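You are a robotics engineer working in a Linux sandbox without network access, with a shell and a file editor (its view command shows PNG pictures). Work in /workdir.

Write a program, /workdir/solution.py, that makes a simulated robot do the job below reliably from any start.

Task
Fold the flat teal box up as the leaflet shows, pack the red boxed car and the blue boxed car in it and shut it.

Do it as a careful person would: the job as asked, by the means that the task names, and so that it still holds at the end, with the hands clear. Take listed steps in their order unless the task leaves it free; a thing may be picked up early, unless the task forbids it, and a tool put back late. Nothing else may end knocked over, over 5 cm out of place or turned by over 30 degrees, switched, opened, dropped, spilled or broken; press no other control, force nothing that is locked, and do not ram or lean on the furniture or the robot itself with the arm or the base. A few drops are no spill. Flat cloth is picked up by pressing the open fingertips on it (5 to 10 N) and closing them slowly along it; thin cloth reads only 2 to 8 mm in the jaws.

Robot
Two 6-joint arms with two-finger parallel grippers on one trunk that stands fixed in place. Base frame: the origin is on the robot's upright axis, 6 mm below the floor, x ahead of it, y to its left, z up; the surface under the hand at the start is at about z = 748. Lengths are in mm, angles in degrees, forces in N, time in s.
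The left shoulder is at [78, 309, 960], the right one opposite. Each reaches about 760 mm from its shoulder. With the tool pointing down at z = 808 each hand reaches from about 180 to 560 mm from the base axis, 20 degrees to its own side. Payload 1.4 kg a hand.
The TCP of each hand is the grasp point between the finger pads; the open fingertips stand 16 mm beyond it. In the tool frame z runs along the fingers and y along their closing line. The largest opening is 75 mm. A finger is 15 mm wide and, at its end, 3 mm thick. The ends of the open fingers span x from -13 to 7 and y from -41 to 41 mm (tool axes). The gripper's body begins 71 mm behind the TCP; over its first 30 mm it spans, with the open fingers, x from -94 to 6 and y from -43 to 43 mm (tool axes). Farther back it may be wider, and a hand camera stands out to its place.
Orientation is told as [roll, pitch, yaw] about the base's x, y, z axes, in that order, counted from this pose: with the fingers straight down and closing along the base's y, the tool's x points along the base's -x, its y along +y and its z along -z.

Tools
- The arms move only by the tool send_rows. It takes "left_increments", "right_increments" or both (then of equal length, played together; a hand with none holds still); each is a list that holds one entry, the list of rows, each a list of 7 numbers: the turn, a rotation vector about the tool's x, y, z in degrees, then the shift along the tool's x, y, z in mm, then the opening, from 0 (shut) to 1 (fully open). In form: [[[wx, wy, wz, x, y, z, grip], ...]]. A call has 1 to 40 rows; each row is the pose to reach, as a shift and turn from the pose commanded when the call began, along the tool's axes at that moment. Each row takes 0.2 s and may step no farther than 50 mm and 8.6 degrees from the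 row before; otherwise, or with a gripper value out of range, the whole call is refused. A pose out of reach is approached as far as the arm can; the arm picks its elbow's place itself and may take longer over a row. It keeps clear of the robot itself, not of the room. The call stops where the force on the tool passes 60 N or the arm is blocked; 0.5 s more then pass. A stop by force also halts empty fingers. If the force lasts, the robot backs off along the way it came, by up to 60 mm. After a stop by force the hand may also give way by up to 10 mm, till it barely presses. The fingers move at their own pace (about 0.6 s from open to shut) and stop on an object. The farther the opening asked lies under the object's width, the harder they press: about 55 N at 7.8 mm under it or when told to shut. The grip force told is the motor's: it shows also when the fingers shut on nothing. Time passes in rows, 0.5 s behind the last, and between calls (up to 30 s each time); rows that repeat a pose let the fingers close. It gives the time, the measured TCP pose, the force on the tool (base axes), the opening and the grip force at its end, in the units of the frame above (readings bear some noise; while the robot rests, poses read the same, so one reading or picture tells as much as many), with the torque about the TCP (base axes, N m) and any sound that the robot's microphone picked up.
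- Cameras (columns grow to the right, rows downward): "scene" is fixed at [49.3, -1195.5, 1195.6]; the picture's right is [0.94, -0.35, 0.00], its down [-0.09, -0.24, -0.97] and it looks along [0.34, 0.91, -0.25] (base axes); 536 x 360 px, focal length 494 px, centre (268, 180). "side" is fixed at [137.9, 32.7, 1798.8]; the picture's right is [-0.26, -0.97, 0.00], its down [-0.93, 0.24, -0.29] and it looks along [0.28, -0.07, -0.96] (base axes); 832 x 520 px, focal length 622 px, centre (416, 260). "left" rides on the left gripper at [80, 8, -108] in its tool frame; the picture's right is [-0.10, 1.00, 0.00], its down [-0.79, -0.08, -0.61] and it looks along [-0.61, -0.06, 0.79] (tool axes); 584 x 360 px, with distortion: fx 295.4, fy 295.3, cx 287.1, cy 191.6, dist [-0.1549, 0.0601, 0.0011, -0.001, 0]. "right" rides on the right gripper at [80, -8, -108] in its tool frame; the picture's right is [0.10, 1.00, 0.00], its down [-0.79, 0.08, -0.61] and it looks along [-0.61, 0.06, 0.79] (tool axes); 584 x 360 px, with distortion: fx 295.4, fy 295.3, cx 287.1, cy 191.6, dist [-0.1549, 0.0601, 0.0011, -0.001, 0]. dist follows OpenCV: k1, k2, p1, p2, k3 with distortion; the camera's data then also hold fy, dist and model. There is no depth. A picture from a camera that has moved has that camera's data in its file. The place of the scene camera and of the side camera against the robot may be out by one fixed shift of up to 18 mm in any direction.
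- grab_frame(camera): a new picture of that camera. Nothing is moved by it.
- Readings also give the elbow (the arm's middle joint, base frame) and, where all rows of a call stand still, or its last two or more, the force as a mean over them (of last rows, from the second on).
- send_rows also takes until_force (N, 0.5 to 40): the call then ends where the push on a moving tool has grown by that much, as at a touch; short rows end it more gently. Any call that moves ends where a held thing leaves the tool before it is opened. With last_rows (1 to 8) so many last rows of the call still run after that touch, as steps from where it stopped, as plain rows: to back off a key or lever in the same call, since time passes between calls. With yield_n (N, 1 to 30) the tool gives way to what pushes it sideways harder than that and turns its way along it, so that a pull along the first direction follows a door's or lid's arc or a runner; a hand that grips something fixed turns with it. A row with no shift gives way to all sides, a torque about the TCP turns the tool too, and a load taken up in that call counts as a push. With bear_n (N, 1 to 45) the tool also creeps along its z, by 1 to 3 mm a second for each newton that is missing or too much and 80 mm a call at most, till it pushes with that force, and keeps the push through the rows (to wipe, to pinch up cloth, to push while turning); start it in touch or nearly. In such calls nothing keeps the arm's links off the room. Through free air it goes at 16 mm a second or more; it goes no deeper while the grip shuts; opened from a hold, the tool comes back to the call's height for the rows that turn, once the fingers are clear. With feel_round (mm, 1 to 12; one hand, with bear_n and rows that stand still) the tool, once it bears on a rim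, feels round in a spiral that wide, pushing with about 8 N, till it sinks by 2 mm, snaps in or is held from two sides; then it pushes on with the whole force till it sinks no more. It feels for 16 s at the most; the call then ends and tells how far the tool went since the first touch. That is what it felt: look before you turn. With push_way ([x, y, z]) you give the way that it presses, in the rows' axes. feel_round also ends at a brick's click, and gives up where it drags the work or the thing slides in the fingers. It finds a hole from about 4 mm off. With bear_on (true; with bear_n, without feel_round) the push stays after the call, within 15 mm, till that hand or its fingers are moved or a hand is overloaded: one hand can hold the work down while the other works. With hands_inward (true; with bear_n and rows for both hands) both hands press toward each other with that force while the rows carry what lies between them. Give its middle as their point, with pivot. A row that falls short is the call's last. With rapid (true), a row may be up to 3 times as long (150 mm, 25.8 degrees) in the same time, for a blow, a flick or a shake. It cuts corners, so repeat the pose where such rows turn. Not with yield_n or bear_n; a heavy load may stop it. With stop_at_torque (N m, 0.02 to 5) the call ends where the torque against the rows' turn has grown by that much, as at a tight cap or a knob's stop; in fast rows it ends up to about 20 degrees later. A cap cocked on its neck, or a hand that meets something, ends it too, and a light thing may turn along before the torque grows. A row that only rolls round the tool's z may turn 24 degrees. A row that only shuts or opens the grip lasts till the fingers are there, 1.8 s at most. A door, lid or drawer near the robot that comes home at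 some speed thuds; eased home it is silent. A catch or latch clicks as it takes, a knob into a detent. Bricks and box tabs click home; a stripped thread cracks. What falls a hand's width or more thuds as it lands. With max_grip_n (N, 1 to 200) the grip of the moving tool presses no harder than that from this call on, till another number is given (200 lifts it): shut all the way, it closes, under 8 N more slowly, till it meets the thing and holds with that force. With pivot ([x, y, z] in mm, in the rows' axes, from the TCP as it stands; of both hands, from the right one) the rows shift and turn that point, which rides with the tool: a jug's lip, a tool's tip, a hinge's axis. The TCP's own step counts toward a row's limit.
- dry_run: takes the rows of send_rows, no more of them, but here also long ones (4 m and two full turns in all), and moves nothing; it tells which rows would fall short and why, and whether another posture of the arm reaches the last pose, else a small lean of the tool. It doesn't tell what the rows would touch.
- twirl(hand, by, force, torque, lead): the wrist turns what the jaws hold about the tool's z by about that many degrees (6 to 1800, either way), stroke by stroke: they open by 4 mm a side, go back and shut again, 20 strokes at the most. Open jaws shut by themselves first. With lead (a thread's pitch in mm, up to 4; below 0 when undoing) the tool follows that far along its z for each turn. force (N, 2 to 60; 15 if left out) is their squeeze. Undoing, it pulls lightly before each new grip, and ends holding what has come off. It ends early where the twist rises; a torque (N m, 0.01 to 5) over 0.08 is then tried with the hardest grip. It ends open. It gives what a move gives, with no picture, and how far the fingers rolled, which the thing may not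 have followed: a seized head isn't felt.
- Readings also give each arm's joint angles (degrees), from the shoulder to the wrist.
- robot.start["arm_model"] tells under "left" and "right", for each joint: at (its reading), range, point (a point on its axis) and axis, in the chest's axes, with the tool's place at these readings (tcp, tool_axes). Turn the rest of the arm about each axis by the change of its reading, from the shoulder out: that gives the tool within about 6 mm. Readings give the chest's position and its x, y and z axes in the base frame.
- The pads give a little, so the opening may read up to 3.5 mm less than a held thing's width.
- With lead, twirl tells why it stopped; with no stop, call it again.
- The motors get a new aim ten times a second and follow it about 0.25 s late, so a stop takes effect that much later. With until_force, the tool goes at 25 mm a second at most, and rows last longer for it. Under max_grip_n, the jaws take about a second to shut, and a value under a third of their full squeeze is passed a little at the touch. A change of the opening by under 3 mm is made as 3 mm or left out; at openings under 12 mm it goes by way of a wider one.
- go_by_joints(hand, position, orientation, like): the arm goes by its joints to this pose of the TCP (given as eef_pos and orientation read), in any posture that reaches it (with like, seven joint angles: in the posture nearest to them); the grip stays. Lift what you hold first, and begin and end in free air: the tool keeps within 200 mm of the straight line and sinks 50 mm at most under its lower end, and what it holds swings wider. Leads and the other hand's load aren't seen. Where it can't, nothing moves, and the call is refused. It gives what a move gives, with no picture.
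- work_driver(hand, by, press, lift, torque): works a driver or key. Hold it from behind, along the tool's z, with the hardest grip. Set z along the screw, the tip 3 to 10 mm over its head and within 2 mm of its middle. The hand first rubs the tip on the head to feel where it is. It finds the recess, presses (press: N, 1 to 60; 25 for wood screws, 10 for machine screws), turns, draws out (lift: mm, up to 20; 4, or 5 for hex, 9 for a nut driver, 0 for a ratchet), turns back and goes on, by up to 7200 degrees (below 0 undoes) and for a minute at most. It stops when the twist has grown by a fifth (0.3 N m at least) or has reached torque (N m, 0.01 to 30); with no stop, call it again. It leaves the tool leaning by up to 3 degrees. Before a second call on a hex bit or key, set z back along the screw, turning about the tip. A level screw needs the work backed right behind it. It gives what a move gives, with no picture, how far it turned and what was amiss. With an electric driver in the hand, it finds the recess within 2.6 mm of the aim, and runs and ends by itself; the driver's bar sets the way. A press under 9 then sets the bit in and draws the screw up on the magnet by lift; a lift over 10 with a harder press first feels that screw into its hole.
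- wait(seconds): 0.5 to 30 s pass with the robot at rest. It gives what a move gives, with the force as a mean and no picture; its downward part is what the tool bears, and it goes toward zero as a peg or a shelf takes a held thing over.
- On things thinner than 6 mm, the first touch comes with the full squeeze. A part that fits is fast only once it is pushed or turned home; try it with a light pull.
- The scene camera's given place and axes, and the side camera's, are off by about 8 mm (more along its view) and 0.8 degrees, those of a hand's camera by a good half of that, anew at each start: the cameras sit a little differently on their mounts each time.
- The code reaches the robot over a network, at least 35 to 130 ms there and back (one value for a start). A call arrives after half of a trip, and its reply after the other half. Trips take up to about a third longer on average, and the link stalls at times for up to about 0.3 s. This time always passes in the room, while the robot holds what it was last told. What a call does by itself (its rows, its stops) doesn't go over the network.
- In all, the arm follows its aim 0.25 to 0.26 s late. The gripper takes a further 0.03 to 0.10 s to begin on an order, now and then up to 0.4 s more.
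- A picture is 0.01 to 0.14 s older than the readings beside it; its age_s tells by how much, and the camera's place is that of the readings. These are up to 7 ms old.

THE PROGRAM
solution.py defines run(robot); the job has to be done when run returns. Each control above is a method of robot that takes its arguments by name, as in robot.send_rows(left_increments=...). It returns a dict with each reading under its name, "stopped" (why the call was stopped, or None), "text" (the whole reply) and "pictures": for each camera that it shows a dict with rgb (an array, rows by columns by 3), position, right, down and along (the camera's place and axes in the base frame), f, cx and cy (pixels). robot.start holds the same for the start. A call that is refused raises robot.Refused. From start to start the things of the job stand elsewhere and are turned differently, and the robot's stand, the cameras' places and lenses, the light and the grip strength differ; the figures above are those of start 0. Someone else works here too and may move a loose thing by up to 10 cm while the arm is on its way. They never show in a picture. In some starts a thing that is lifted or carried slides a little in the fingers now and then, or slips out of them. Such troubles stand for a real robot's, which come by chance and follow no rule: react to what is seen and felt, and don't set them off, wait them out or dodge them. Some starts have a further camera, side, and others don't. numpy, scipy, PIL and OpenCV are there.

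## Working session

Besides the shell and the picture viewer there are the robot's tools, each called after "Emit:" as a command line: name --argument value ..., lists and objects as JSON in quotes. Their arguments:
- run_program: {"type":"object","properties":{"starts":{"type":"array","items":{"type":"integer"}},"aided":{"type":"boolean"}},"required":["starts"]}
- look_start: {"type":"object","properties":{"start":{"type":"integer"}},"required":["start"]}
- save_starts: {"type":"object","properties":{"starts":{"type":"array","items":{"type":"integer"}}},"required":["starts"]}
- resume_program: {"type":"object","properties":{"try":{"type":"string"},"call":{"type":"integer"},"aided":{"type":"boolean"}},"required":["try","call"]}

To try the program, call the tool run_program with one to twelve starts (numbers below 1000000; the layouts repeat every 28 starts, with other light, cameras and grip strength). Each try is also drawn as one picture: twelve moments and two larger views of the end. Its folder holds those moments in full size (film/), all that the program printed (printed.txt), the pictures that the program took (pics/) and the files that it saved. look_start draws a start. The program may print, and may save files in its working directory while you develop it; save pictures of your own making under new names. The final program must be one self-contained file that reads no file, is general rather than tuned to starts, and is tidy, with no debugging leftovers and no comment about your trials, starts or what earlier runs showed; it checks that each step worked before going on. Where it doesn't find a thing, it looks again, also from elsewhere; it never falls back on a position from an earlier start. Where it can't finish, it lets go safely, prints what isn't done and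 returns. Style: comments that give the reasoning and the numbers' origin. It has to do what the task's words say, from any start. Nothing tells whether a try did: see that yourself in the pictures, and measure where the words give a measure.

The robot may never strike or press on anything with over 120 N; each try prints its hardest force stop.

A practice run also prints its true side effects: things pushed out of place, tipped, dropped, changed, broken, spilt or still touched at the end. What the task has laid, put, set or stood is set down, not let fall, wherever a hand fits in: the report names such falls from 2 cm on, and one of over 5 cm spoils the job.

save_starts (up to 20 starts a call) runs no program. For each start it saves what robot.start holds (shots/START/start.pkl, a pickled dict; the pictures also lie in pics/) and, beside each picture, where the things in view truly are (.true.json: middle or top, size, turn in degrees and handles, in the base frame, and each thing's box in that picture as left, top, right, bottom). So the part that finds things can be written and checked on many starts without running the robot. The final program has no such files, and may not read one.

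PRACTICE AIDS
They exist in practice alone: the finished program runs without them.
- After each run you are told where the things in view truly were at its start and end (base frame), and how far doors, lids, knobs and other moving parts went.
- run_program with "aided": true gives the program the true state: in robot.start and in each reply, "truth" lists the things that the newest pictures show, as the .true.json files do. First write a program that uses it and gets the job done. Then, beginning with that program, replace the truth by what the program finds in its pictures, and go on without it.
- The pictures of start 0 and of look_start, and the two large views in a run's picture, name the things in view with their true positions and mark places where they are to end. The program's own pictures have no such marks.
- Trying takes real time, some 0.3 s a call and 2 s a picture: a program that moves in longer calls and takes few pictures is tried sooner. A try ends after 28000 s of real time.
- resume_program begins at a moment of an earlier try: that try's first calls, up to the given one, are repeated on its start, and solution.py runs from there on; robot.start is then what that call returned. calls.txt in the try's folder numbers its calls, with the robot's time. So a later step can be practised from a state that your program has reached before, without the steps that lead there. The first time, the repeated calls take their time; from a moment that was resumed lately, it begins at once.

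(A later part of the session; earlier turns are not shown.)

```bash
cd /workdir && cat src/g_*.py src/h_*.py
```

```text
# ------------------------------------------------- keeping track of the work

# Views of the left hand, mirrored for the right: x and y looked at, the
# camera's heading, lean and its heading, distance.  The first is for parking.
SURVEY = ((430, 225, 160, 15, 160, 380), (430, 50, 135, 15, 135, 390),
          (430, 30, 85, 12, 110, 360), (420, 0, 185, 18, 125, 340))
CAR_VIEWS = ((470, 200, 175, 12, 170, 310), (320, 190, 100, 5, 60, 330), (340, 290, 150, -8, 150, 340))


class Bench:
    """What is known of the box and the cars, and the looks that keep it true."""

    def __init__(self, robot):
        self.link = Link(robot)
        self.arms = self.left, self.right = self.link.arms
        self.frame = Frame(vec(390, 0, 740), 0.0)       # the first search starts here
        self.angles = dict.fromkeys(NAMES, 0.0)
        self.loose = {}                                 # creases that can spring back, with their range
        self.unsure = {}                                # those of them that were worked since last seen
        self.place = None                               # where the box should be: x, y, yaw
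        self.holder = self.carrier = None               # the arm that holds a wall, or a car
        self.cars = {}

    def other(self, arm):
        return self.right if arm is self.left else self.left

    def on_table(self, x, y, yaw=0):
        return Frame(vec(x, y, self.frame.origin[2]), yaw)

    def viewpoint(self, arm, x, y, camera, lean, toward, distance):
        R = tool(arm.sign * camera, lean, arm.sign * toward)
        # This line of sight runs through the part of the picture that the hand leaves free.
        eye = self.on_table(x, arm.sign * y).origin - R @ vec(-.38, 0, .925) * distance
        return Pose(eye - R @ vec(80, 0, -108), R, OPEN, np.zeros(6))

    def view_from(self, arm, viewpoint):
        arm.travel(self.viewpoint(arm, *viewpoint))
        arm.trim()
        return View(arm, self.link.picture(arm))

    def park(self, *arms):
        self.link.travel({arm: self.viewpoint(arm, *SURVEY[0]) for arm in arms}, rest=0, grip=200)

    def survey(self):
        """Find the flat blank and the cars, and calibrate the arms on the blank."""
        self.park(*self.arms)
        views, sights = [], []
        for arm in self.arms:
            views += [self.view_from(arm, viewpoint) for viewpoint in SURVEY]
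            self.park(arm)
        for view in views:
            frames = [view.search(self.on_table(390, 0, yaw), {}, 200, 30, 12) for yaw in range(-120, 181, 60)]
            fit = view.fit(max(frames, key=lambda f: f[0])[1], {}, UNCALIBRATED,
                           reaches=(24, 16, 12, 8, 5, 2.5, 2.5))
            DEV.look(self, view, fit, 'survey')  #dev
            if fit.share > 0.8 and fit.found > 100:
                sights.append((view, fit))
        expect(all(sum(view.arm is arm for view, _ in sights) >= 3 for arm in self.arms), 'the blank is not in sight')
        self.frame = calibrate(self.arms, sights)
        for view in views:
            view.locate()
        self.cars = {colour: find_car(views, colour, self.on_table(400, 180 * arm.sign).origin, 280)
                     for colour, arm in zip(('red', 'blue'), self.arms)}
        DEV.anchor(self)  #dev

    # The box

    def fit_box(self, view, frame):
        angles = dict(self.angles)
        play = {name: 3 if abs(angle) > 5 or name in self.unsure else 0.7 for name, angle in angles.items()}
        fit = view.fit(frame, angles, play=play, skip=self.unsure)
        for name in filter(self.unsure.get, NAMES):
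            angles[name] = fit.angles[name] = view.scan(fit, name, *self.unsure[name])
        if self.unsure:
            fit = view.fit(self.on_table(*fit.frame.origin[:2], fit.frame.yaw), angles, play=play,
                           reaches=(5, 3.5, 2.5, 2.5))
        return fit

    def look(self, arm):
        """Bring the box's place and its creases up to date from this hand's camera."""
        def merit(fit):
            return fit.found * fit.share

        view = View(arm, self.link.picture(arm))
        fit = max((self.fit_box(view, frame) for frame in
                   (self.frame, view.search(self.frame, self.angles, 32, 8, 4)[1])), key=merit)
        if fit.share < 0.7:
            wide = view.search(self.frame, self.angles, 126, 42, 7)[1]
            fit = max(fit, self.fit_box(view, view.search(wide, self.angles, 20, 8, 4)[1]), key=merit)
        DEV.look(self, view, fit, 'look')  #dev
        expect(fit.share > 0.55 and fit.found > 30, 'the box does not look as it should')
        arm.frame, self.frame = fit.frame, self.on_table(*fit.frame.origin[:2], fit.frame.yaw)
        for name, doubt in zip(NAMES, np.sqrt(np.diag(fit.covariance))[6:]):
            if doubt < 2.6 and name in self.loose:
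                self.angles[name] = fit.angles[name]
                self.unsure.pop(name, None)
            elif name in self.unsure and abs(fit.angles[name]) < 15 and fit.seen[name] > 8:
                self.angles[name] = 0               # from above, a flat panel looks like a slightly raised one
        return view

    def find_box(self):
        """Look from farther off, with all loose creases in doubt."""
        for viewpoint, arm in product(SURVEY[:0:-1], self.arms):
            self.unsure = dict(self.loose)
            arm.travel(self.viewpoint(arm, *viewpoint))
            try:
                return self.look(arm)
            except Trouble:
                continue
            finally:
                self.park(arm)
        raise Trouble('the box is not in sight')

    def worked(self, name, peak):
        """Card that was bent to `peak` springs back to a good half of it."""
        self.angles[name] = max(self.angles[name], 0.58 * (peak - 14))
        high = np.clip(peak, self.loose.get(name, (0, 0))[1], 108)
        self.loose[name] = self.unsure[name] = (-40 if 'ear' in name else 0, high)

    def is_at(self, place, slack=1):
        return (norm(self.frame.origin[:2] - place[:2]) < 16 * slack
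                and abs(wrap(self.frame.yaw - place[2])) < 5 * slack)

    def hover(self, arm, point, R, gap=OPEN):
        """Go to a point above the work, look, and set the jaws."""
        arm.frame = self.frame
        self.link.travel({arm: arm.at(point, R, OPEN)}, rest=2, grip=200)
        arm.trim()
        view = self.look(arm)
        expect(not self.place or self.is_at(self.place, 2.5), 'the box has left its place')
        arm.go(arm.at(point, R, OPEN), arm.at(point, R, gap))
        return view

    # The cars

    def arm_for(self, colour):
        return self.left if colour == 'red' else self.right

    def seek_car(self, colour):
        """Unless a car's place is known, look from more and more places, on its own side first."""
        for arm in sorted(self.arms, key=lambda arm: arm is not self.arm_for(colour)):
            if self.cars[colour].score > CAR_SCORE:
                return
            views = []
            for viewpoint in CAR_VIEWS + SURVEY[1:3]:
                views.append(self.view_from(arm, viewpoint))
                self.cars[colour] = find_car(views, colour, self.on_table(400, 180 * arm.sign).origin, 280)
                DEV.car(self, views, colour)  #dev
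                if self.cars[colour].score > CAR_SCORE + 0.08:
                    break
            self.park(arm)
        expect(self.cars[colour].score > CAR_SCORE, f'the {colour} car is not in sight')


# ------------------------------------------------ moving the box and the cars

# Places of the box (x, y, yaw) where both arms reach the creases of a stage.
FOR_SIDES, FOR_FRONT = (334, 0, 0), (398, 22, -49)
FOR_BACK, FOR_WING, FOR_LID = (325, 60, -66), (380, 60, -77), (332, 32, -66)
# Where the cars wait (x, y, the camera's heading), clear of the box in all of them.
WAITING = {'red': (492, 215, 180), 'blue': (250, -252, 270)}
CAR_GRIP = 9                                # N: holds a carton without denting it
OVER_WALL = 64                              # a car's underside while it crosses a wall of 45 mm
SIDE_WALLS = 'right wall', 'left wall'
FRONT_HOLD = vec(-65.5, 25, 20), tool(270, 15, 90)


def wall_hold(angle, name='right wall', along=35, lean=10, camera=180):
    """Fingertips low on a side wall that stands at `angle`."""
    point = Shape({name: angle}).spot(name, 14, along, CARD / 2)[0]
    return point, turn(PANELS[name].axis * (angle - 90)) @ tool(camera, lean)


def tipped(hold, edge, angle):
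    """The hold when the tray is tipped about its floor's edge at u = `edge`."""
    R = turn(V * np.copysign(angle, edge))
    return U * edge + R @ (hold[0] - U * edge), R @ hold[1]


def on_car(place, height, camera, pitch=0, cant=0, opening=0):
    """Pose with the fingertips at `height` on both sides of a car.  The pads
    widen away from the camera, so their middle lies 6 mm from the tips."""
    R = tool(camera, np.hypot(pitch, cant), camera + atan(cant, pitch))
    return Pose(place + Z * height + heading(camera) * 6 - TIP * R[:, 2], R, opening, np.zeros(6))


class Mover(Bench):
    def between(self, start, place, t):
        """The box's frame part of the way to a place.  It stays near the robot
        for as long as it can, since the leaflet stands close behind the lid."""
        x, y = place[:2] - start.origin[:2]
        return Frame(start.origin + vec(t * x - t * (1 - t) * abs(x), t * y, 0),
                     start.yaw + t * wrap(place[2] - start.yaw))

    @staticmethod
    def slide(arm, spot, way, R, gap):
        """Draw a thing along with the fingertips, which grip it just better than the table does."""
        press = -Z * 8
        arm.go(arm.at(spot + Z * 8, R, gap), step=15)
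        arm.go(arm.at(spot, R, gap), arm.at(spot, R, gap, force=press),
               arm.at(spot + way, R, gap, force=press + 3 * way / max(norm(way), 10)), step=7, rest=1)
        arm.go(arm.at(spot + way, R, gap), arm.at(spot + way + Z * 100, R, gap), rest=1)

    def drag(self, x, y):
        """Slide the flat blank toward a place."""
        shift = (x, y) - self.frame.origin[:2]
        way = np.r_[shift * 110 / max(110, norm(shift)), 0] @ self.frame.axes
        spot = (self.frame.from_base(self.on_table(385, 0).origin) - way / 2).clip(-60, 60) + Z * CARD
        arm = self.left if self.frame.to_base(spot + way / 2)[1] > 0 else self.right
        camera = 130 * arm.sign - self.frame.yaw
        R = tool(camera, 10, camera)
        self.hover(arm, spot + Z * 85, R)
        self.slide(arm, spot, way, R, OPEN)
        self.frame = Frame(self.frame.to_base(0.85 * way), self.frame.yaw)
        self.look(arm)
        DEV.note('dragged')  #dev
        self.park(arm)

    def pinch(self, arm, hold, thickness):
        """Take hold of a standing wall."""
        point, R = hold
        self.hover(arm, point - R[:, 2] * 70, R, 32)
        arm.go(arm.at(point, R, 32), step=12)
        expect(arm.tip()[2] < point[2] + 9, 'the fingers did not get down over the wall')
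        arm.jaws(0, grip=48, rest=3)
        DEV.note('pinched', arm)  #dev
        expect(abs(arm.width - thickness) < 1 + thickness / 4, 'the wall is not between the fingers')
        self.holder = arm

    def carry(self, arm, hold, place):
        """Slide the box by the wall that is held."""
        start, poses = arm.frame, []
        for t in sweep(0, 1, 0.2):
            arm.frame = self.between(start, place, t)
            poses.append(arm.at(*hold))
        self.place, self.frame = place, self.on_table(*place)
        arm.go(*poses, step=8, swing=3, rest=2)
        DEV.note('carried', arm)  #dev

    def unpinch(self, arm, hold):
        point, R = hold
        arm.go(arm.at(point, R))
        arm.jaws(24)
        self.holder = None
        arm.go(arm.at(point - R[:, 2] * 65, R, 24), step=20)

    def let_go(self):
        """Ease off, set down a car that is held, and draw back along the fingers."""
        for arm in sorted(self.arms, key=lambda arm: arm is self.holder):
            p, R = arm.pose()
            here, height = Pose(p, R, arm.aim.opening, np.zeros(6)), p[2] - self.frame.origin[2]
            with suppress(Trouble):
                arm.travel(here)
                if arm is self.carrier and arm.width > 20:
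                    arm.go(here._replace(p=p - Z * (height - TIP - 6)), step=7, rest=2)
            with suppress(Trouble):
                arm.jaws(min(OPEN, arm.width + 16) if arm.width > 1 else 0)
                arm.go(arm.aim._replace(p=arm.aim.p - R[:, 2] * np.clip(170 - height, 0, 80)), step=15)
        self.holder = self.carrier = None
        for arm in self.arms:
            with suppress(Trouble):
                self.park(arm)
                self.link.resync(arm)
        DEV.note('let go')  #dev

    def wall_holds(self, place):
        """Holds by which an arm gets the box to a place or part of the way, the best first."""
        walls = [name for name in SIDE_WALLS if self.angles[name] > 48]
        for t, lean, along, name, camera, arm in product((1, 0.75, 0.5, 0.25), (0, 12, -12, 22, -22), (0, 35, -35),
                                                         walls, (180, 0), self.arms):
            point, R = hold = wall_hold(self.angles[name], name, along, lean, camera)
            poses = []
            for part in (0, t / 2, t):
                arm.frame = self.between(self.frame, place, part)
                poses += [arm.at(point, R), arm.at(point - R[:, 2] * 70, R)]
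            if arm.can_reach(*poses, elbow=40):
                yield arm, hold, (*arm.frame.origin[:2], arm.frame.yaw)

    def hold_at(self, arm, hold, thickness, place):
        """Have the box at a place, held by a wall and pressed to the table."""
        if not self.holder:
            self.pinch(arm, hold, thickness)
        if not self.is_at(place):
            self.carry(arm, hold, place)
        self.place = place
        arm.go(arm.at(*hold, force=-Z * 6), rest=1)

    def bring(self, place, slack=1):
        """Move the box to a place by one of its side walls."""
        for _ in range(5):
            if self.is_at(place, slack):
                self.place = place
                return
            self.place = None
            self.park(*self.arms)
            arm, hold, goal = next(self.wall_holds(place), (None,) * 3)
            expect(arm, 'no wall is within reach')
            DEV.say('bring', arm.name, hold[0], np.round(goal))  #dev
            self.pinch(arm, hold, 2.2)
            self.carry(arm, hold, goal)
            self.unpinch(arm, hold)
            arm.jaws(OPEN, rest=2)
            self.look(arm)
            self.park(arm)
        raise Trouble('the box does not get to its place')

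    def grasp(self, arm, place, yaw):
        """The most upright grasp of a car, if any is within reach: camera, pitch, cant."""
        home = atan(*(arm.points[0] - place)[1::-1]) % 360
        for lean in sorted(range(-32, 41, 8), key=abs):
            for camera in sorted((yaw % 360, (yaw + 180) % 360), key=lambda c: abs(c - home)):
                grasp = camera, lean * cos(home - camera), np.clip(lean * sin(home - camera), -14, 14)
                if arm.can_reach(on_car(place, 5, *grasp), on_car(place, 70, *grasp)):
                    return grasp

    def draw_out(self, arm, colour):
        """Slide a car out from under the robot's shelf by the far end of its top."""
        car = self.cars[colour]
        expect(car.place[0] < SHELF_EDGE[0] + 90, f'the {colour} car is out of reach')
        arm.frame, R = Frame(car.place, 0), tool(150 * arm.sign, 44)
        spot, way = heading(car.yaw) * cos(car.yaw) * 26 + vec(4, 0, CAR_HEIGHT), U * (275 - car.place[0])
        arm.travel(arm.at(spot + way + Z * 80, R))
        self.slide(arm, spot, way, R, 0)
        self.cars[colour] = car._replace(place=car.place + 0.85 * way)

    def pick_car(self, arm, colour):
        """Grip a car and raise it just off the table."""
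        for _ in range(6):
            car = self.cars[colour]
            grasp = self.grasp(arm, car.place, car.yaw)
            if not grasp:
                self.draw_out(arm, colour)
                continue
            arm.travel(on_car(car.place, 70, *grasp, OPEN), rest=2)
            arm.trim()
            views = [View(arm, self.link.picture(arm))]
            seen = self.cars[colour] = find_car(views, colour, car.place, 110)
            DEV.car(self, views, colour)  #dev
            expect(seen.score > CAR_SCORE, f'the {colour} car is not where it was')
            if norm(seen.place - car.place) < 15 and abs(wrap(seen.yaw - car.yaw, 180)) < 12:
                break
        else:
            raise Trouble(f'the hand does not get over the {colour} car')
        grasp = (grasp[0] + wrap(seen.yaw - grasp[0], 180),) + grasp[1:]
        arm.go(on_car(seen.place, 55, *grasp, 66), on_car(seen.place, 8, *grasp, 66), step=12, rest=1)
        expect(norm(arm.pose()[0] - arm.aim.p) < 10, f'the fingers did not get down beside the {colour} car')
        arm.jaws(0, grip=CAR_GRIP, rest=2)
        DEV.note(f'gripped {colour} {np.round(grasp)}', arm)  #dev
        expect(20 < arm.width < 46, f'the {colour} car is not between the fingers')
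        self.carrier = arm
        arm.go(on_car(seen.place, 19, *grasp), step=6)
        return grasp[:2]

    def carry_car(self, arm, colour, stops, pitch=0):
        """Carry it by way of (place, height of its underside, camera) stops."""
        try:
            arm.go(*(on_car(place, 8 + height, camera, pitch) for place, height, camera in stops),
                   step=14, swing=6, rest=1)
        finally:
            self.cars[colour] = self.cars[colour]._replace(
                place=self.on_table(*arm.pose()[0][:2]).origin, score=0)
        expect(arm.width > 20, f'the {colour} car has left the fingers')

    def set_car_down(self, arm, colour, place, camera, pitch=0):
        # Aiming low makes up for the arm's friction, so the car stands before it is let go.
        arm.go(on_car(place, 4, camera, pitch), step=7, rest=2)
        DEV.note(f'set {colour} {arm.pose()[0] - arm.aim.p}', arm)  #dev
        expect(arm.pose()[0][2] < arm.aim.p[2] + 13, f'the {colour} car does not get down')
        opening = arm.width + 12
        arm.go(on_car(place, 7, camera, pitch), on_car(place, 7, camera, pitch, 0, opening))
        self.carrier = None
        arm.go(on_car(place, 75, camera, pitch, 0, opening), step=15, grip=200)
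        self.cars[colour] = self.cars[colour]._replace(place=place, yaw=camera, score=1)

    def put_aside(self, colour):
        """Move a car to its waiting place, unless the blank still lies there."""
        x, y, camera = WAITING[colour]
        goal = self.on_table(x, y, camera)
        outline = self.frame.from_base(goal.to_base(np.c_[CAR_RIM[:, :2] * (105, 170), 0 * CAR_RIM[:, 0]]))
        if any(panel.covers(outline).any() for panel in PANELS.values()):
            return
        self.seek_car(colour)
        if norm(self.cars[colour].place - goal.origin) < 10 and abs(wrap(self.cars[colour].yaw - camera, 180)) < 20:
            return
        arm = self.arm_for(colour)
        first, pitch = self.pick_car(arm, colour)
        start = self.cars[colour].place
        # The way bends toward the middle of the table, where nothing else stands.
        middle = (start + 2 * goal.origin) / 3 - V * arm.sign * min(30, 0.1 * norm(start - goal.origin))
        self.carry_car(arm, colour, [(middle, 11, camera), (goal.origin, 11, camera)], pitch)
        self.set_car_down(arm, colour, goal.origin, camera, pitch)
        self.park(arm)

    def is_packed(self, colour):
        car = self.cars[colour]
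        return car.score > CAR_SCORE and PANELS['floor'].covers(self.frame.from_base(car.place) * 1.25)

    def pack(self, colour):
        """Set a car in its half of the tray.  It goes low as far as it can."""
        arm = self.arm_for(colour)
        self.seek_car(colour)
        if self.is_packed(colour):
            return
        first, pitch = self.pick_car(arm, colour)
        goal = self.frame.to_base((2, 30 * arm.sign, CARD))
        if arm is self.left:
            beside, camera = self.frame.to_base((0, 125, 0)), (self.frame.yaw + 180) % 360
            before = camera
        else:                               # between the lid and the robot's body
            beside, camera, before = self.frame.to_base((100, -130, 0)), self.frame.yaw % 360, 264
        self.carry_car(arm, colour, [((self.cars[colour].place + beside) / 2, 11, (first + before) / 2),
                                     (beside, 11, before), (beside, OVER_WALL, before)], pitch)
        over = OVER_WALL + max(0, arm.aim.p[2] - arm.pose()[0][2])       # the loaded arm sags
        DEV.note(f'over {over:.0f}', arm)  #dev
        self.carry_car(arm, colour, [(beside, over, before), ((beside + goal) / 2, over, before),
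                                     (goal, over - 4, camera), (goal, 15, camera)], pitch)
        self.set_car_down(arm, colour, goal, camera, pitch)
        arm.jaws(OPEN, rest=2)
        views = [self.look(arm)]
        self.cars[colour] = find_car(views, colour, goal, 40)
        DEV.car(self, views, colour)  #dev
        expect(self.is_packed(colour), f'the {colour} car is not in the box')
```

```bash
cd /workdir && cat src/c_*.py src/f_*.py; cat devh.py w_all.py wx.py ed.py d.sh ov.sh
```

```text
# --------------------------------------------------------- model of the box

CARD = 3.0


class Panel:
    """A convex piece of card, hinged on its parent along a line that lies
    `hinge` mm from the origin toward `out`.  Positive angles fold it up."""

    def __init__(self, parent, out, hinge, outline):
        self.parent, self.out, self.hinge = parent, out, hinge
        self.pivot, self.axis = out * hinge + Z * CARD / 2, np.cross(out, Z)
        self.corners = np.c_[outline, np.zeros(len(outline))]
        self.length = (self.corners @ out).max() - hinge
        self.sides = np.roll(self.corners, -1, axis=0) - self.corners
        normals = np.cross(self.sides, Z) / np.linalg.norm(self.sides, axis=1, keepdims=True)
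        normals *= np.sign(normals[0] @ (self.corners[0] - self.corners.mean(0)))
        self.normals = np.vstack([normals, Z, -Z])
        self.limits = np.r_[np.sum(normals * self.corners, axis=1), CARD, 0]

    def covers(self, points):
        return np.all(points @ self.normals[:-2].T <= self.limits[:-2], axis=-1)


def cut_pattern():
    """The blank, as measured in rectified close-ups."""
    def both(*half):
        return list(half) + [(u, -v) for u, v in half[::-1]]

    panels = {
        'floor': Panel(None, U, 0, both((69, 76.5), (-69, 76.5))),
        'front wall': Panel('floor', -U, 69, both((-69, 77.3), (-111.9, 77.3))),
        'wall top': Panel('front wall', -U, 111.9, both((-111.9, 74), (-118.8, 74))),
        'inner wall': Panel('wall top', -U, 118.8, both((-118.8, 74), (-160.3, 71.5))),
        'back wall': Panel('floor', U, 69, both((69, 76.5), (112.1, 76.5))),
        'lid': Panel('back wall', U, 112.1, both((112.1, 72.3), (240.5, 72.3))),
        'flap': Panel('lid', U, 240.5, both((240.5, 67), (276.3, 55))),
    }
    for side, s in (('left', 1), ('right', -1)):
        wall = side + ' wall'
        for name, parent, out, hinge, outline in (
                (' wall', 'floor', s * V, 76.5, [(-66.5, 76.5), (66.5, 76.5), (66.5, 120), (-66.5, 120)]),
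                (' front ear', wall, -U, 65.6, [(-65.6, 80), (-65.6, 118.2), (-102, 118.2), (-121, 108), (-121, 80)]),
                (' back ear', wall, U, 65.6, [(65.6, 80), (65.6, 118), (98, 118), (116.3, 108), (116.3, 80)]),
                (' tab', 'inner wall', -U, 160.3, [(-160.3, 59.5), (-163.2, 59.5), (-163.2, 25.5), (-160.3, 25.5)]),
                (' slot', 'floor', U, 0, [(-64.6, 24), (-59.6, 24), (-59.6, 60.3), (-64.6, 60.3)]),
                (' wing', 'lid', s * V, 71.8, [(120, 71.8), (234, 71.8), (222, 106.8), (157, 106.8),
                                               (145, 100.5), (135, 94), (126, 85.5), (121.5, 79)])):
            panels[side + name] = Panel(parent, out, hinge, np.array(outline) * (1, s))
        panels[side + ' slot'].limits[-2] += 0.05       # a slot is drawn as a patch on the floor
    return panels


def lineage(name):
    return [name] + lineage(PANELS[name].parent) if name else []


def teal_faces(name):
    """Both faces and the creases are teal; cut edges show the brown flutes."""
    panel = PANELS[name]
    beside = panel.corners + panel.sides / 2 + panel.normals[:-2]
    creases = np.any([other.covers(beside) for other in PANELS.values()], axis=0)
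    return np.r_[creases, True, True] & ('slot' not in name)


def edge_samples(pitch=4):
    """Panel number, place and direction of points along every edge."""
    samples = [(k, corner + side * t + Z * z, side / norm(side))
               for k, panel in enumerate(PANELS.values())
               for corner, side in zip(panel.corners, panel.sides)
               for t in np.linspace(0, 1, int(norm(side) / pitch) + 2)[1:-1]
               for z in (0, CARD)]
    return map(np.array, zip(*samples))


PANELS = cut_pattern()
NAMES = list(PANELS)
TEAL_FACES = [teal_faces(name) for name in NAMES]
TURNS_WITH = np.array([[hinge in lineage(name) for hinge in NAMES] for name in NAMES])
EDGE_PANEL, EDGE_POINT, EDGE_WAY = edge_samples()
# Points on the backs of the shut fingers, from their tips, in the tool's axes.
SHUT_FINGERS = np.array([(x, s * np.interp(z, (0, 16, 36, 56), (2.2, 5, 11, 19)), -z)
                         for z in range(0, 60, 2) for s in (-1, 1)
                         for x in np.linspace(-np.interp(z, (0, 51, 68), (5, 55, 94)), 5.5, 8)])


class Shape:
    """The panels in the box frame, at given crease angles."""

    def __init__(self, angles):
        self.places = {None: (np.eye(3), NOTHING)}
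        for name, panel in PANELS.items():
            R, t = self.places[panel.parent]
            folded = R @ turn(panel.axis * angles.get(name, 0))
            self.places[name] = folded, t + (R - folded) @ panel.pivot
        self.R, self.t = (np.array([self.places[name][k] for name in NAMES]) for k in (0, 1))

    def spot(self, name, reach, along, z):
        """The point of a panel `reach` from its crease and `along` that crease,
        z above its outer face; and the way in which folding moves it."""
        panel, (R, t) = PANELS[name], self.places[name]
        return R @ (panel.out * (panel.hinge + reach) + abs(panel.axis) * along + Z * z) + t, R[:, 2]

    def touch(self, name, reach, along, R):
        """Like spot, for the tips of shut fingers that just touch the outer face."""
        panel, (point, normal) = PANELS[name], self.spot(name, reach, along, 0)
        fingers = SHUT_FINGERS @ R.T @ self.places[name][0]
        over = panel.covers(fingers + panel.out * (panel.hinge + reach) + abs(panel.axis) * along)
        return point - normal * fingers[over, 2].max(), normal

    def cast(self, eye, points):
        """Whether the rays from the eye through the points first meet teal."""
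        teal, depth = np.zeros(len(points), bool), np.full(len(points), np.inf)
        for panel, faces, R, t in zip(PANELS.values(), TEAL_FACES, self.R, self.t):
            normals = panel.normals @ R.T
            rate = normals @ (points - eye).T + 1e-9
            cross = (panel.limits - normals @ (eye - t))[:, None] / rate
            entries = np.where(rate < 0, cross, 0)
            entry = entries.max(0)
            hit = (entry < np.where(rate > 0, cross, np.inf).min(0)) & (entry < depth)
            teal[hit], depth[hit] = faces[entries[:, hit].argmax(0)], entry[hit]
        return teal

    def edges(self, eye, width, wanted):
        """The wanted edge samples that the eye sees between teal and something
        else, both at least `width` radians wide: their numbers, places and
        directions, and the way from the teal side to the other."""
        points = np.einsum('nij,nj->ni', self.R[EDGE_PANEL], EDGE_POINT) + self.t[EDGE_PANEL]
        index = np.flatnonzero(wanted(points))
        points, ways = points[index], np.einsum('nij,nj->ni', self.R[EDGE_PANEL[index]], EDGE_WAY[index])
        distance = np.linalg.norm(points - eye, axis=1)
        across = np.cross(ways, points - eye)
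        across /= np.linalg.norm(across, axis=1, keepdims=True)
        offsets = np.array([-width * distance, -0.2 + 0 * distance, 0.2 + 0 * distance, width * distance])
        teal = self.cast(eye, (points + offsets[..., None] * across).reshape(-1, 3)).reshape(4, -1)
        keep = (teal[0] == teal[1]) & (teal[1] != teal[2]) & (teal[2] == teal[3])
        across[teal[2]] *= -1
        return index[keep], points[keep], ways[keep], across[keep]


# ---------------------------------------------------------- seeing the cars

Car = namedtuple('Car', 'place yaw length score')
CAR_LENGTH, CAR_HEIGHT = 86, 28             # middle of the sizes; the width is 0.42 of the length
CAR_SCORE = 0.45                            # a carton scores 0.5 to 1, other things of its colour less
# Points along the four sides of a carton, in lengths, with their outward normals.
CAR_RIM = np.array([(a, s * 0.21, 0, s) for s in (-1, 1) for a in np.linspace(-0.43, 0.43, 6)]
                   + [(s * 0.5, a, s, 0) for s in (-1, 1) for a in np.linspace(-0.16, 0.16, 6)])


def car_tint(view, colour):
    """High on the carton, also under glare; low on the wood and its shadows."""
    r, g, b = np.moveaxis(cv2.GaussianBlur(view.rgb, (0, 0), 0.7), 2, 0)
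    if colour == 'red':
        return (r - g - 1.2 * np.maximum(g - b, 0)) / (r + g + 150)
    return (b - np.maximum(g, r - 40)) / (b + g + 40)


def car_scores(tints, places, yaw, length, margin):
    """How well a carton shows at each of the places, from 0 to 1."""
    axes = turn(Z * yaw)[:, :2]
    rim, out = places[:, None] + length * CAR_RIM[:, :2] @ axes.T, CAR_RIM[:, 2:] @ axes.T
    top = places[:, None] + Z * CAR_HEIGHT + np.outer((-.46, .46, -.37, .37), length * axes[:, 0])
    total = weight = 0
    for view, tint in tints.items():
        # The outline runs along the foot of the sides in view and the top of the others.
        outline = rim + Z * CAR_HEIGHT * (np.sum((view.eye - rim) * out, axis=2, keepdims=True) < 0)
        pixels = view.pixels(np.hstack([outline + k * margin * out for k in (-1.2, -0.7, -0.2, 1.3)] + [top]))
        *inside, outside, ends, panel = np.split(
            map_coordinates(tint, np.moveaxis(pixels, -1, 0)[::-1], order=1), [24, 48, 72, 96, 98], axis=1)
        free = view.lookup(view.free, pixels)
        # The top has a white panel in a thin coloured border, which one of the inner probes meets.
        sides = (np.tanh((np.max(inside, axis=0) - outside) / 0.1) * free[:, :24]).reshape(-1, 4, 6).mean(2)
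        printed = (np.tanh((ends - panel) / 0.1) * free[:, 98:]).mean(1)
        total = total + np.c_[sides, printed]
        weight = weight + np.c_[free[:, :24].reshape(-1, 4, 6).mean(2), free[:, 50:].mean(1)]
    marks = np.sort(total / np.maximum(weight, 1), axis=1)
    return marks @ vec(.3, .25, .2, .15, .1)         # the weak marks tell a carton from a mat's corner


def find_car(views, colour, near, reach):
    """The likeliest carton of that colour within `reach` of `near`, at its height."""
    def grid(centre, half, step):
        steps = np.arange(-half, half + 0.1, step)
        return centre + np.array([(x, y, 0) for x in steps for y in steps])

    tints, places = {view: car_tint(view, colour) for view in views}, grid(near, reach, 5)
    places = places[np.any([view.lookup(cv2.dilate(tint, np.ones((35, 35))) * view.free > 0.07,
                                        view.pixels(places + Z * CAR_HEIGHT / 2))
                            for view, tint in tints.items()], axis=0)]
    best = Car(near, 0, CAR_LENGTH, 0)
    if len(places) == 0:
        return best
    yaws = np.arange(0, 180, 10)
    scores = np.array([car_scores(tints, places, yaw, CAR_LENGTH, 3.5) for yaw in yaws])
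    for _ in range(3):
        k, at = np.unravel_index(scores.argmax(), scores.shape)
        fine = grid(places[at], 6, 1.5)
        for yaw in yaws[k] + np.arange(-7.5, 8, 2.5):
            for length in CAR_LENGTH + vec(-7, -3.5, 0, 3.5, 7):
                found = car_scores(tints, fine, yaw, length, 1.5)
                if found.max() > best.score:
                    best = Car(fine[found.argmax()], yaw, length, found.max())
        scores[:, np.linalg.norm(places - places[at], axis=1) < 12] = -1
    return best

"""development hooks: logging, truth, checkpoints"""
import pickle, numpy as np
from lib0 import SHORT
np.set_printoptions(precision=1,suppress=True,linewidth=170)
LONG={v:k for k,v in {'LS':'left wall','RS':'right wall','LFE':'left front ear','RFE':'right front ear','LBE':'left back ear','RBE':'right back ear','FW':'front wall','WT':'wall top','IW':'inner wall','BW':'back wall','LID':'lid','LW':'left wing','RW':'right wing','FL':'flap'}.items()}
def load(path):
    f=open(path,'rb'); L=[]
    while 1:
        try: L.append(pickle.load(f))
        except EOFError: return L
class Counted:
    def __init__(s,r): s._r=r; s.start=r.start; s.Refused=r.Refused; DEV.take(r.start)
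    def __getattr__(s,k):
        f=getattr(s._r,k)
        def g(**a):
            DEV.n+=1; r=f(**a); DEV.take(r); return r
        return g
class Dev:
    n=0; t=0; tips=[]; ang={}; seen={}; box=None; cars=[]; truth=[]; verbose=True; dry=False
    def take(s,r):
        s.t=r.get('t',s.t); s.truth=r.get('truth',[]); cars=[]
        for t in s.truth:
            n=t['name']
            if n=='flat teal box': s.box=[*t['centre'],(t['yaw']+270)%360-180,t['tilt']]
            elif n[14:] in SHORT: s.ang[SHORT[n[14:]]]=t['now']
            elif n=='boxed car': cars.append(t)
        s.cars=cars
    def dump(s,name,x):
        if not s.dry:
            with open(name,'ab') as f: pickle.dump(x,f)
    def say(s,*a):
        if not s.dry:
            with open('dev.txt','a') as f: print(f'{s.n} {s.t:.0f}s',*a,file=f)
    def log(s,link,todo):
        r=link.reply; note=[l for l in r['text'].split('\n') if not l.startswith(('stops so far','t:','left_','right_','left joints','right joints','chest','truth'))]
        if note: s.say('NOTE',note)
        s.dump('log.pkl',dict(n=s.n,t=r['t'],**{a.name:dict(frm=a.sent,path=np.array([q for q,_ in todo.get(a,[])[:40]]),q=a.q,w=a.width,bias=a.bias,F=r[a.name+'_ft_force'],tip=a.tip()) for a in link.arms}))
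    def note(s,tag,arm=None,side=None):
        ch=' '.join(f'{k}{v:.0f}' for k,v in sorted(s.ang.items()) if abs(v-s.seen.get(k,0))>1.5 and not s.seen.update({k:v}))
        b=s.box and ' '.join(f'{x:.0f}' for x in s.box)
        s.say(tag,*([arm.tip(side),arm.width,f'g{arm.squeeze:.0f}'] if arm else []),'' if b==s.seen.get('box') else f'<{b}>',ch); s.seen['box']=b
    off=None
    def rel(s,frame):
        "frame error against the truth, in the box's axes, less the calibration's own shift"
        from box import Frame,vec,wrap
        if not s.box or s.off is None: return ''
        t=Frame(s.off.to_base(vec(*s.box[:3])),s.box[3]+s.off.yaw); return np.r_[t.from_base(frame.origin),wrap(frame.yaw-t.yaw)]
    def anchor(s,job):
        from box import Frame,vec,turn,Z
        if not s.box: return
        y=job.frame.yaw-s.box[3]; s.off=Frame(job.frame.origin-turn(Z*y)@vec(*s.box[:3]),y); s.say('anchor',job.frame.origin-s.box[:3],round(y,1))
        for c in job.cars: s.car(job,[],c)
    def keep(s,job,view,**k):
        a=view.arm; s.dump('looks.pkl',dict(n=s.n,h=a.name,c=view.lens,q=view.q,arms=[(b.q,b.width,b.errors) for b in job.arms],frame=tuple(job.frame),angles=dict(job.angles),unsure=dict(job.unsure),ang=dict(s.ang),box=s.box,cars=s.cars,**k))
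    def look(s,job,view,fit,tag):
        s.keep(job,view,tag=tag,fit=(fit.angles,fit.axes,fit.origin))
        if tag=='survey': return
        d=np.sqrt(np.diag(fit.covariance))[6:]
        s.say(tag,view.arm.name[0],f'{fit.share:.2f}/{fit.found}',s.rel(fit.frame),*[f"{LONG[k]}{'?' if k in job.unsure else ''}{a:.0f}/{s.ang.get(LONG[k],0):.0f}~{e:.1f}" for (k,a),e in zip(fit.angles.items(),d) if k in LONG and (k in job.unsure or s.ang and abs(a-s.ang.get(LONG[k],0))>4)])
    def tips_seen(s,job,arm,side,tag=''):
        "both fingertips in the box frame as the camera tells them, against the readings"
        from box import View,UNCALIBRATED,vec,turn
        if s.dry: return
        v=View(arm,job.link.picture(arm)); ang={k:s.ang.get(n,0) for k,n in LONG.items()}
        f=v.fit(arm.frame,ang,UNCALIBRATED,reaches=(16,12,8,5,2.5,2.5)); p,R=arm.pose()
        s.keep(job,v,tag='tips')
        s.note(f"{tag} {f.share:.2f}/{f.found} seen {(p+arm.fingertip(R,arm.width,arm.frame.axes@side)-f.origin)@f.axes} {(p+arm.fingertip(R,arm.width,-arm.frame.axes@side)-f.origin)@f.axes} read {arm.tip(-side)} F{job.link.reply[arm.name+'_ft_force']} g{job.link.reply[arm.name+'_finger_force']}",arm,side)
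    def trouble(s,e):
        import traceback
        s.note('TROUBLE '+str(e)+' '+' '.join(f'{f.name}:{f.lineno}' for f in traceback.extract_tb(e.__traceback__)[1:] if f.name not in ('expect','go','move','play')))
    def views(s,job):
        from box import vec,tool
        for arm,vp in ((job.left,(325,60,75,-10,75,260)),(job.left,(325,60,115,10,115,240)),(job.right,(325,-60,156,10,156,240))):
            try: arm.travel(job.viewpoint(arm,*vp)); s.peek(job,arm); job.park(arm)
            except Exception as e: s.say('view',e)
    def peek(s,job,arm):
        from box import View
        if not s.dry: s.keep(job,View(arm,job.link.picture(arm)),tag='peek')
    def car(s,job,views,colour):
        from box import wrap,vec
        c=job.cars[colour]; e=''
        if views: s.keep(job,views[-1],tag='car',colour=colour,car=tuple(c))
        if s.cars and s.off is not None:
            t=min(s.cars,key=lambda t:np.linalg.norm(t['centre']-c.place)); e=np.r_[(c.place-s.off.to_base(t['centre']))[:2],wrap(c.yaw-t['yaw']-s.off.yaw,180)]
        s.say('car',colour,c.place,f'{c.yaw:.0f} score {c.score:.2f} err',e)
    def save(s,job,name):
        if s.dry: return
        l=job.link; r,rep=l.robot,l.reply; l.robot=l.reply=None
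        pickle.dump((job,s.n,s.ang,s.off),open(f'state_{name}.pkl','wb')); l.robot,l.reply=r,rep; s.say('SAVED',name)
    def restore(s,robot,path):
        job,s.n,ang,s.off=pickle.load(open(path,'rb')); s.ang.update(ang); job.link.robot=Counted(robot); job.link.reply=robot.start; job.link.__dict__.setdefault("clicks",0); return job
DEV=Dev()
import sys; sys.path.insert(0,'/workdir')
import box,traceback,glob
from box import *
from devh import *
box.ATTEMPTS=4; box.print=lambda *a:0
def run(robot):
    k0=0
    if robot.start['t']>1:
        f=[f for f in sorted(glob.glob('/workdir/runs/*/state_*.pkl')) if f[14:17]>='073']
        key=[*robot.start['left_eef_pos'],*robot.start['right_eef_pos']]
        f=min(f[::-1],key=lambda f:round(norm(np.concatenate([a.reading[0] for a in pickle.load(open(f,'rb'))[0].arms])-key),2))
        job=DEV.restore(robot,f); k0=int(f[f.rindex('_')+1:-4]); DEV.say('FROM',f)
    else: job=Job(Counted(robot))
    DEV.dump('start.pkl',load(f[:f.rindex('/')]+'/start.pkl')[0] if k0 else {k:v for k,v in robot.start.items() if k!='pictures'})
    for k in range(k0,len(STEPS)):
        if k>k0: DEV.save(job,k)
        if not job.attempt(STEPS[k][1]): print('FAILED',k); return
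    DEV.say('DONE')
import sys; sys.path.insert(0,'/workdir')
import box,traceback,glob
from box import *
from devh import *
def restore(robot):
    f=[f for f in sorted(glob.glob('/workdir/runs/*/state_*.pkl')) if f[14:17]>='073']
    key=[*robot.start['left_eef_pos'],*robot.start['right_eef_pos']]
    f=min(f[::-1],key=lambda f:round(norm(np.concatenate([a.reading[0] for a in pickle.load(open(f,'rb'))[0].arms])-key),2))
    job=DEV.restore(robot,f); k0=int(f[f.rindex('_')+1:-4]); DEV.say('FROM',f); DEV.dump('start.pkl',load(f[:f.rindex('/')]+'/start.pkl')[0])
    return job,k0
import glob
def sub(p,*pairs):
    p=(glob.glob(f'/workdir/src/{p}_*.py') or ['/workdir/'+p])[0]; s=open(p).read()
    for a,b in zip(pairs[::2],pairs[1::2]):
        assert s.count(a)==1,(a,s.count(a)); s=s.replace(a,b)
    open(p,'w').write(s)
#!/bin/bash
# d.sh RUN_START FROM TO : log lines by call number
awk -v a=$2 -v b=$3 '$1>=a && $1<=b' runs/${1/_/_start}/dev.txt | sed -E 's/WT90\S+ //; s/IW90\S+//; s/\[ +/[/g; s/ +\]/]/g; s/ +/ /g; s/ [0-9]+s / /' | cut -c1-${4:-150}
#!/bin/bash
for r in $(ls -d runs/$1_start* | sort -t t -k3 -n); do echo "== ${r#runs/} $(tail -1 $r/dev.txt | cut -c1-40) $(tail -2 $r/printed.txt | tr '\n' ' ' | cut -c1-150) misses $(grep -c ' bites ' $r/dev.txt)"; grep -E "TROUBLE|NOTE" $r/dev.txt | grep -v "heard: click, click'\]\|NOTE.*held thing" | sed -E 's/ [0-9]+s TROUBLE//; s/; the commanded pose is now the measured//' | cut -c1-${2:-150} | head -${3:-6}; done
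```

```bash
cd /workdir && for s in 4 10 17 18 11; do echo == $s; grep SAVED runs/081_start$s/dev.txt | tail -3; done; ./ov.sh 081 | cut -c1-220 | head -60
```

```text
== 4
294 601s SAVED 8
307 626s SAVED 9
321 656s SAVED 10
== 10
335 663s SAVED 8
348 687s SAVED 9
362 715s SAVED 10
== 17
318 635s SAVED 8
331 660s SAVED 9
345 690s SAVED 10
== 18
307 622s SAVED 8
320 648s SAVED 9
334 676s SAVED 10
== 11
326 654s SAVED 8
339 680s SAVED 9
353 709s SAVED 10
== 081_start2 712 1625s DONE  misses 16
190 the right wall does not stay up lay_out:1735 raise_side_wall:1365  
364 the left wall does not stay up lay_out:1735 raise_side_wall:1365  
685 1569s NOTE ['the right forearm leant on something, up to 13 N']
== 081_start4 422 827s let go  LID43 FAILED 10  misses 0
352 the lid has sprung open shut:1706 check_shut:1715 <334 61 736 -67 0> FL70 LID45
370 the fingers did not get down over the wall bring:1152 pinch:1077 <306 48 736 -84 0> BW11 FL102 LID41
397 the lid does not come down as it should shut:1696 lower_lid:1663  
412 the box does not look as it should shut:1699 hover:982 look:944 <293 132 736 -87 0> BW25
== 081_start7 268 535s let go   FAILED 4  misses 2
192 the inner wall does not lie against the front wall fold_front:1762 roll_inner_wall:1556  
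207 438s NOTE ['left hand out of reach, approached as far as the arm can: row 14 (row 14: the arm would meet the other arm; short by 24.0 mm and 3.0 d
207 left hand out of reach, approached as far as the arm can: row 14 (row 14: the arm would meet the other arm; short by 24.0 mm and 3.0 degrees) brin
243 the inner wall does not lie against the front wall fold_front:1762 roll_inner_wall:1556  
258 524s NOTE ['left hand out of reach, approached as far as the arm can: row 14 (row 14: the arm would meet the other arm; short by 25.0 mm and 3.0 d
258 left hand out of reach, approached as far as the arm can: row 14 (row 14: the arm would meet the other arm; short by 25.0 mm and 3.0 degrees) brin
== 081_start8 327 582s let go <404 23 739 -53 0> FW51  FAILED 4  misses 0
91 183s NOTE ['stopped in row 3 (right hand): the force on the tool passed its limit at 60 N (the readings are from after the stop) one']
91 stopped in row 3 (right hand): the force on the tool passed its limit at 60 N (the readings are from after the stop) fold_sides:1746 raise_side_wal
200 stopped in row 3 (left hand): the held thing left the tool fold_front:1762 roll_inner_wall:1542 <401 15 740 -53 0> FW87 IW59 LFE89 LS88 WT80
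243 the inner wall does not lie against the front wall fold_front:1762 roll_inner_wall:1556  
274 stopped in row 7 (left hand): the held thing left the tool fold_front:1762 roll_inner_wall:1535 shove:273 <407 18 739 -54 0> FW68 IW91 LFE86 LS83 
317 the inner wall does not lie against the front wall fold_front:1762 roll_inner_wall:1556  
== 081_start10 484 927s let go  BW55 LBE91 LID46 LW86 R FAILED 10  misses 0
272 stopped in row 9 (right hand): the held thing left the tool fold_wings:1777 <genexpr>:1777 crease:1345 straddle:1403 <337 61 734 -64 0> FL34
319 the back wall does not stay up fold_back_wall:1787  WT80
393 the lid has sprung open shut:1706 check_shut:1715  BW52 FL54 LID46
420 the lid does not come down as it should shut:1696 lower_lid:1663  
447 the lid does not come down as it should shut:1696 lower_lid:1663  
474 the lid does not come down as it should shut:1696 lower_lid:1663  
== 081_start11 388 779s DONE  misses 0
24 the right hand cannot reach [ 546. -206.  779.] lay_out:1728 put_aside:1243 carry_car:1210 joints_for:213  
== 081_start12 392 780s DONE  misses 0
48 the right wall is out of reach lay_out:1735 raise_side_wall:1358  
245 stopped in row 8 (right hand): the held thing left the tool fold_wings:1777 <genexpr>:1777 crease:1345 straddle:1410 <378 55 736 -77 0> LID2 RW136
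== 081_start13 430 841s DONE  misses 0
103 stopped in row 7 (left hand): the held thing left the tool fold_sides:1746 raise_side_wall:1363 crease:1345 straddle:1403 <337 9 739 2 0> LS43
337 the red car is not between the fingers pack_red:1790 pack:1257 pick_car:1202  
352 the red car is not where it was pack_red:1790 pack:1257 pick_car:1192  
== 081_start16 396 782s DONE  misses 1
23 45s NOTE ['heard: crack']
38 71s NOTE ['heard: crack']
234 458s NOTE ['stopped in row 13 (right hand): the arm was blocked one']
234 stopped in row 13 (right hand): the arm was blocked fold_wings:1777 <genexpr>:1777 crease:1345 straddle:1401 <375 50 737 -78 0> RW17
== 081_start17 501 962s DONE  misses 0
376 the lid has sprung open shut:1706 check_shut:1715 <309 75 749 -64 0> FL69 LID44
407 the box does not look as it should shut:1696 lower_lid:1644 hover:982 look:944 <336 21 749 -66 0> LID43
453 the lid has sprung open shut:1706 check_shut:1715 <317 53 749 -64 0> FL52 LID49
== 081_start18 413 820s DONE  misses 0
365 the lid has sprung open shut:1706 check_shut:1715 <317 56 733 -66 0> FL68 LID43
== 081_start19 118 169s let go   FAILED 1  misses 0
23 the blue car is not between the fingers lay_out:1728 put_aside:1239 pick_car:1202  
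38 the blue car is not where it was lay_out:1728 put_aside:1239 pick_car:1192  
73 the blue car is not in sight lay_out:1728 put_aside:1235 seek_car:1005  
108 the blue car is not in sight lay_out:1728 put_aside:1235 seek_car:1005  
```

```bash
cd /workdir && ./d.sh 081_4 321 356; ./d.sh 081_11 353 390;  ./d.sh 081_10 362 395
```

```text
321 SAVED 10
323 look l 0.94/176 [-0.2 -0.6 0.4 0.8] BW?37/36~1.8
326 look r 0.84/350 [-1.1 -1.7 -0.7 1.] 
330 up [55.3 -1.4 147.3] 72.2 g0 <347 35 737 -66 0> BW91 LID7
331 slid 50 [60.4 -3.4 92.8] 72.2 g0 <347 35 736 -66 0> LID10
333 shove 2.2 lag 1.2 [24.3 0. 66.7] [30.6 -1.2 65.4] 72.2 g0 <346 36 736 -66 0> LID57
334 backed [-0.1 0. -0.2] [32.2 -1.6 62.3] 55.1 g0 LID60
337 68 68 4.0 rear [77.9 -2.8 32.2] [-70. -1.7 82.8] 0.0 g39 <345 37 736 -66 0> FL82
338 68 83 4.0 rear [73.9 -2.2 33.7] [-58.6 0.2 77.4] 0.0 g38 <345 39 736 -67 0> FL106
339 68 108 4.0 rear [72. -1.9 33.9] [-50.1 1.5 74.3] 0.0 g39 <345 38 736 -67 0> FL119
340 68 108 3.1 rear [72.2 -2. 33.9] [-50.2 1.5 74.2] 0.0 g38 LID61
341 73 106 2.3 rear [71.2 -2.3 32.] [-53.4 1.5 64.2] 0.0 g38 <346 37 736 -67 0> FL114 LID65
342 79 103 2.0 rear [69.8 -2.1 28.2] [-58.4 1.3 49.5] 0.0 g39 <347 35 736 -67 0> FL105 LID71
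343 eased <346 36 736 -67 0> BW87 FL96 LID77
345 pressed [18.7 -3.2 53.4] 70.7 g1 <343 42 736 -67 0> BW85 FL88 LBE89 LID79
351 cars [np.float64(0.63), np.float64(0.54)]
352 TROUBLE the lid has sprung open shut:1706 check_shut:1715 <334 61 736 -67 0> FL70 LID45
353 SAVED 10
355 look l 0.98/177 [-0.2 -1.9 0.3 0.3] BW?38/37~1.8
358 look r 0.95/404 [1.6 -1.9 -0.2 0.2] 
362 up [54.6 -1.4 146.9] 71.5 g0 <333 33 747 -66 0> BW90 LID7
363 slid 52 [59.6 -0.6 95.3] 71.5 g0 <333 33 746 -66 0> LID9
365 shove 2.2 lag 1.5 [21.9 0. 67.6] [21.9 -0.4 69.3] 71.7 g0 LID60
366 backed [-0.1 0. -0.3] [21.5 -1.8 65.2] 58.7 g0 <333 31 746 -66 0> LID66
369 68 63 4.0 rear [72.5 -1.6 32.2] [-65. 0.8 84.7] 0.0 g41 
370 68 78 4.0 rear [71.9 -1.8 32.7] [-58.7 1.6 79.9] 0.0 g42 FL88
371 68 108 4.0 rear [71.2 -1.7 32.9] [-51.2 1.6 75.8] 0.0 g42 <333 30 746 -66 0> BW89 FL103 LID68
372 68 108 3.2 rear [71.2 -1.9 32.8] [-51.5 1.5 75.5] 0.0 g42 
373 73 106 2.4 rear [71.5 -1.6 31.8] [-53.9 1.9 63.5] 0.0 g42 <333 29 746 -66 0> FL100 LID75
374 79 103 2.0 rear [71.9 -1.7 28.5] [-56.3 2.6 50.6] 0.0 g42 <334 29 746 -66 0> BW87 FL94 LID81
375 eased <334 28 746 -66 0> FL91 RBE89
377 pressed [18.2 -1.6 44.9] 70.1 g1 <332 30 746 -66 0> FL87 LID92
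383 cars [0, 0]
386 look r 0.98/205 [-2. 0.7 1.5 -0.2] WT92/81~2.3 IW92/98~2.2
388 proud -1.0
388 DONE
362 SAVED 10
364 look l 0.98/173 [0.4 -2. 0.2 0.7] 
367 look r 0.91/356 [2. -1.6 -0. 0.7] 
371 up [54.4 -1.5 145.2] 71.8 g0 <340 36 734 -65 0> BW91 LID7
372 slid 49 [60. -3.4 91.9] 71.8 g0 <340 36 733 -65 0> LID10
374 shove 2.2 lag 0.2 [25. 0. 66.4] [29.9 -1.3 64.6] 71.8 g0 <339 37 733 -65 0> LID58
375 backed [-0. 0. -0.] [31.7 -1.4 61.6] 54.7 g0 LID60
378 68 67 4.0 rear [78.6 -2. 31.8] [-68. -0.3 84.2] 0.0 g42 FL75
379 68 82 4.0 rear [73.5 -2.6 33.1] [-57.2 1. 79.1] 0.0 g43 FL97 LID62
380 68 108 4.0 rear [70.3 -1.9 34.5] [-48.7 1.6 76.3] 0.0 g43 FL115
381 68 108 2.5 rear [70.5 -2.2 35.] [-50.2 1.7 75.] 0.0 g42 FL113
382 73 106 2.0 rear [70.3 -2.2 32.5] [-52.7 1.5 65.2] 0.0 g43 FL111 LID65
383 79 103 2.0 rear [68.4 -1.2 29.3] [-55.8 1.6 51.] 0.0 g42 BW88 FL106 LID71
384 eased FL87 LID74
386 pressed [18.2 -3.3 46.7] 69.9 g1 BW90 FL48 LID84
392 cars [np.float64(0.87), np.float64(0.65)]
393 TROUBLE the lid has sprung open shut:1706 check_shut:1715 BW52 FL54 LID46
```

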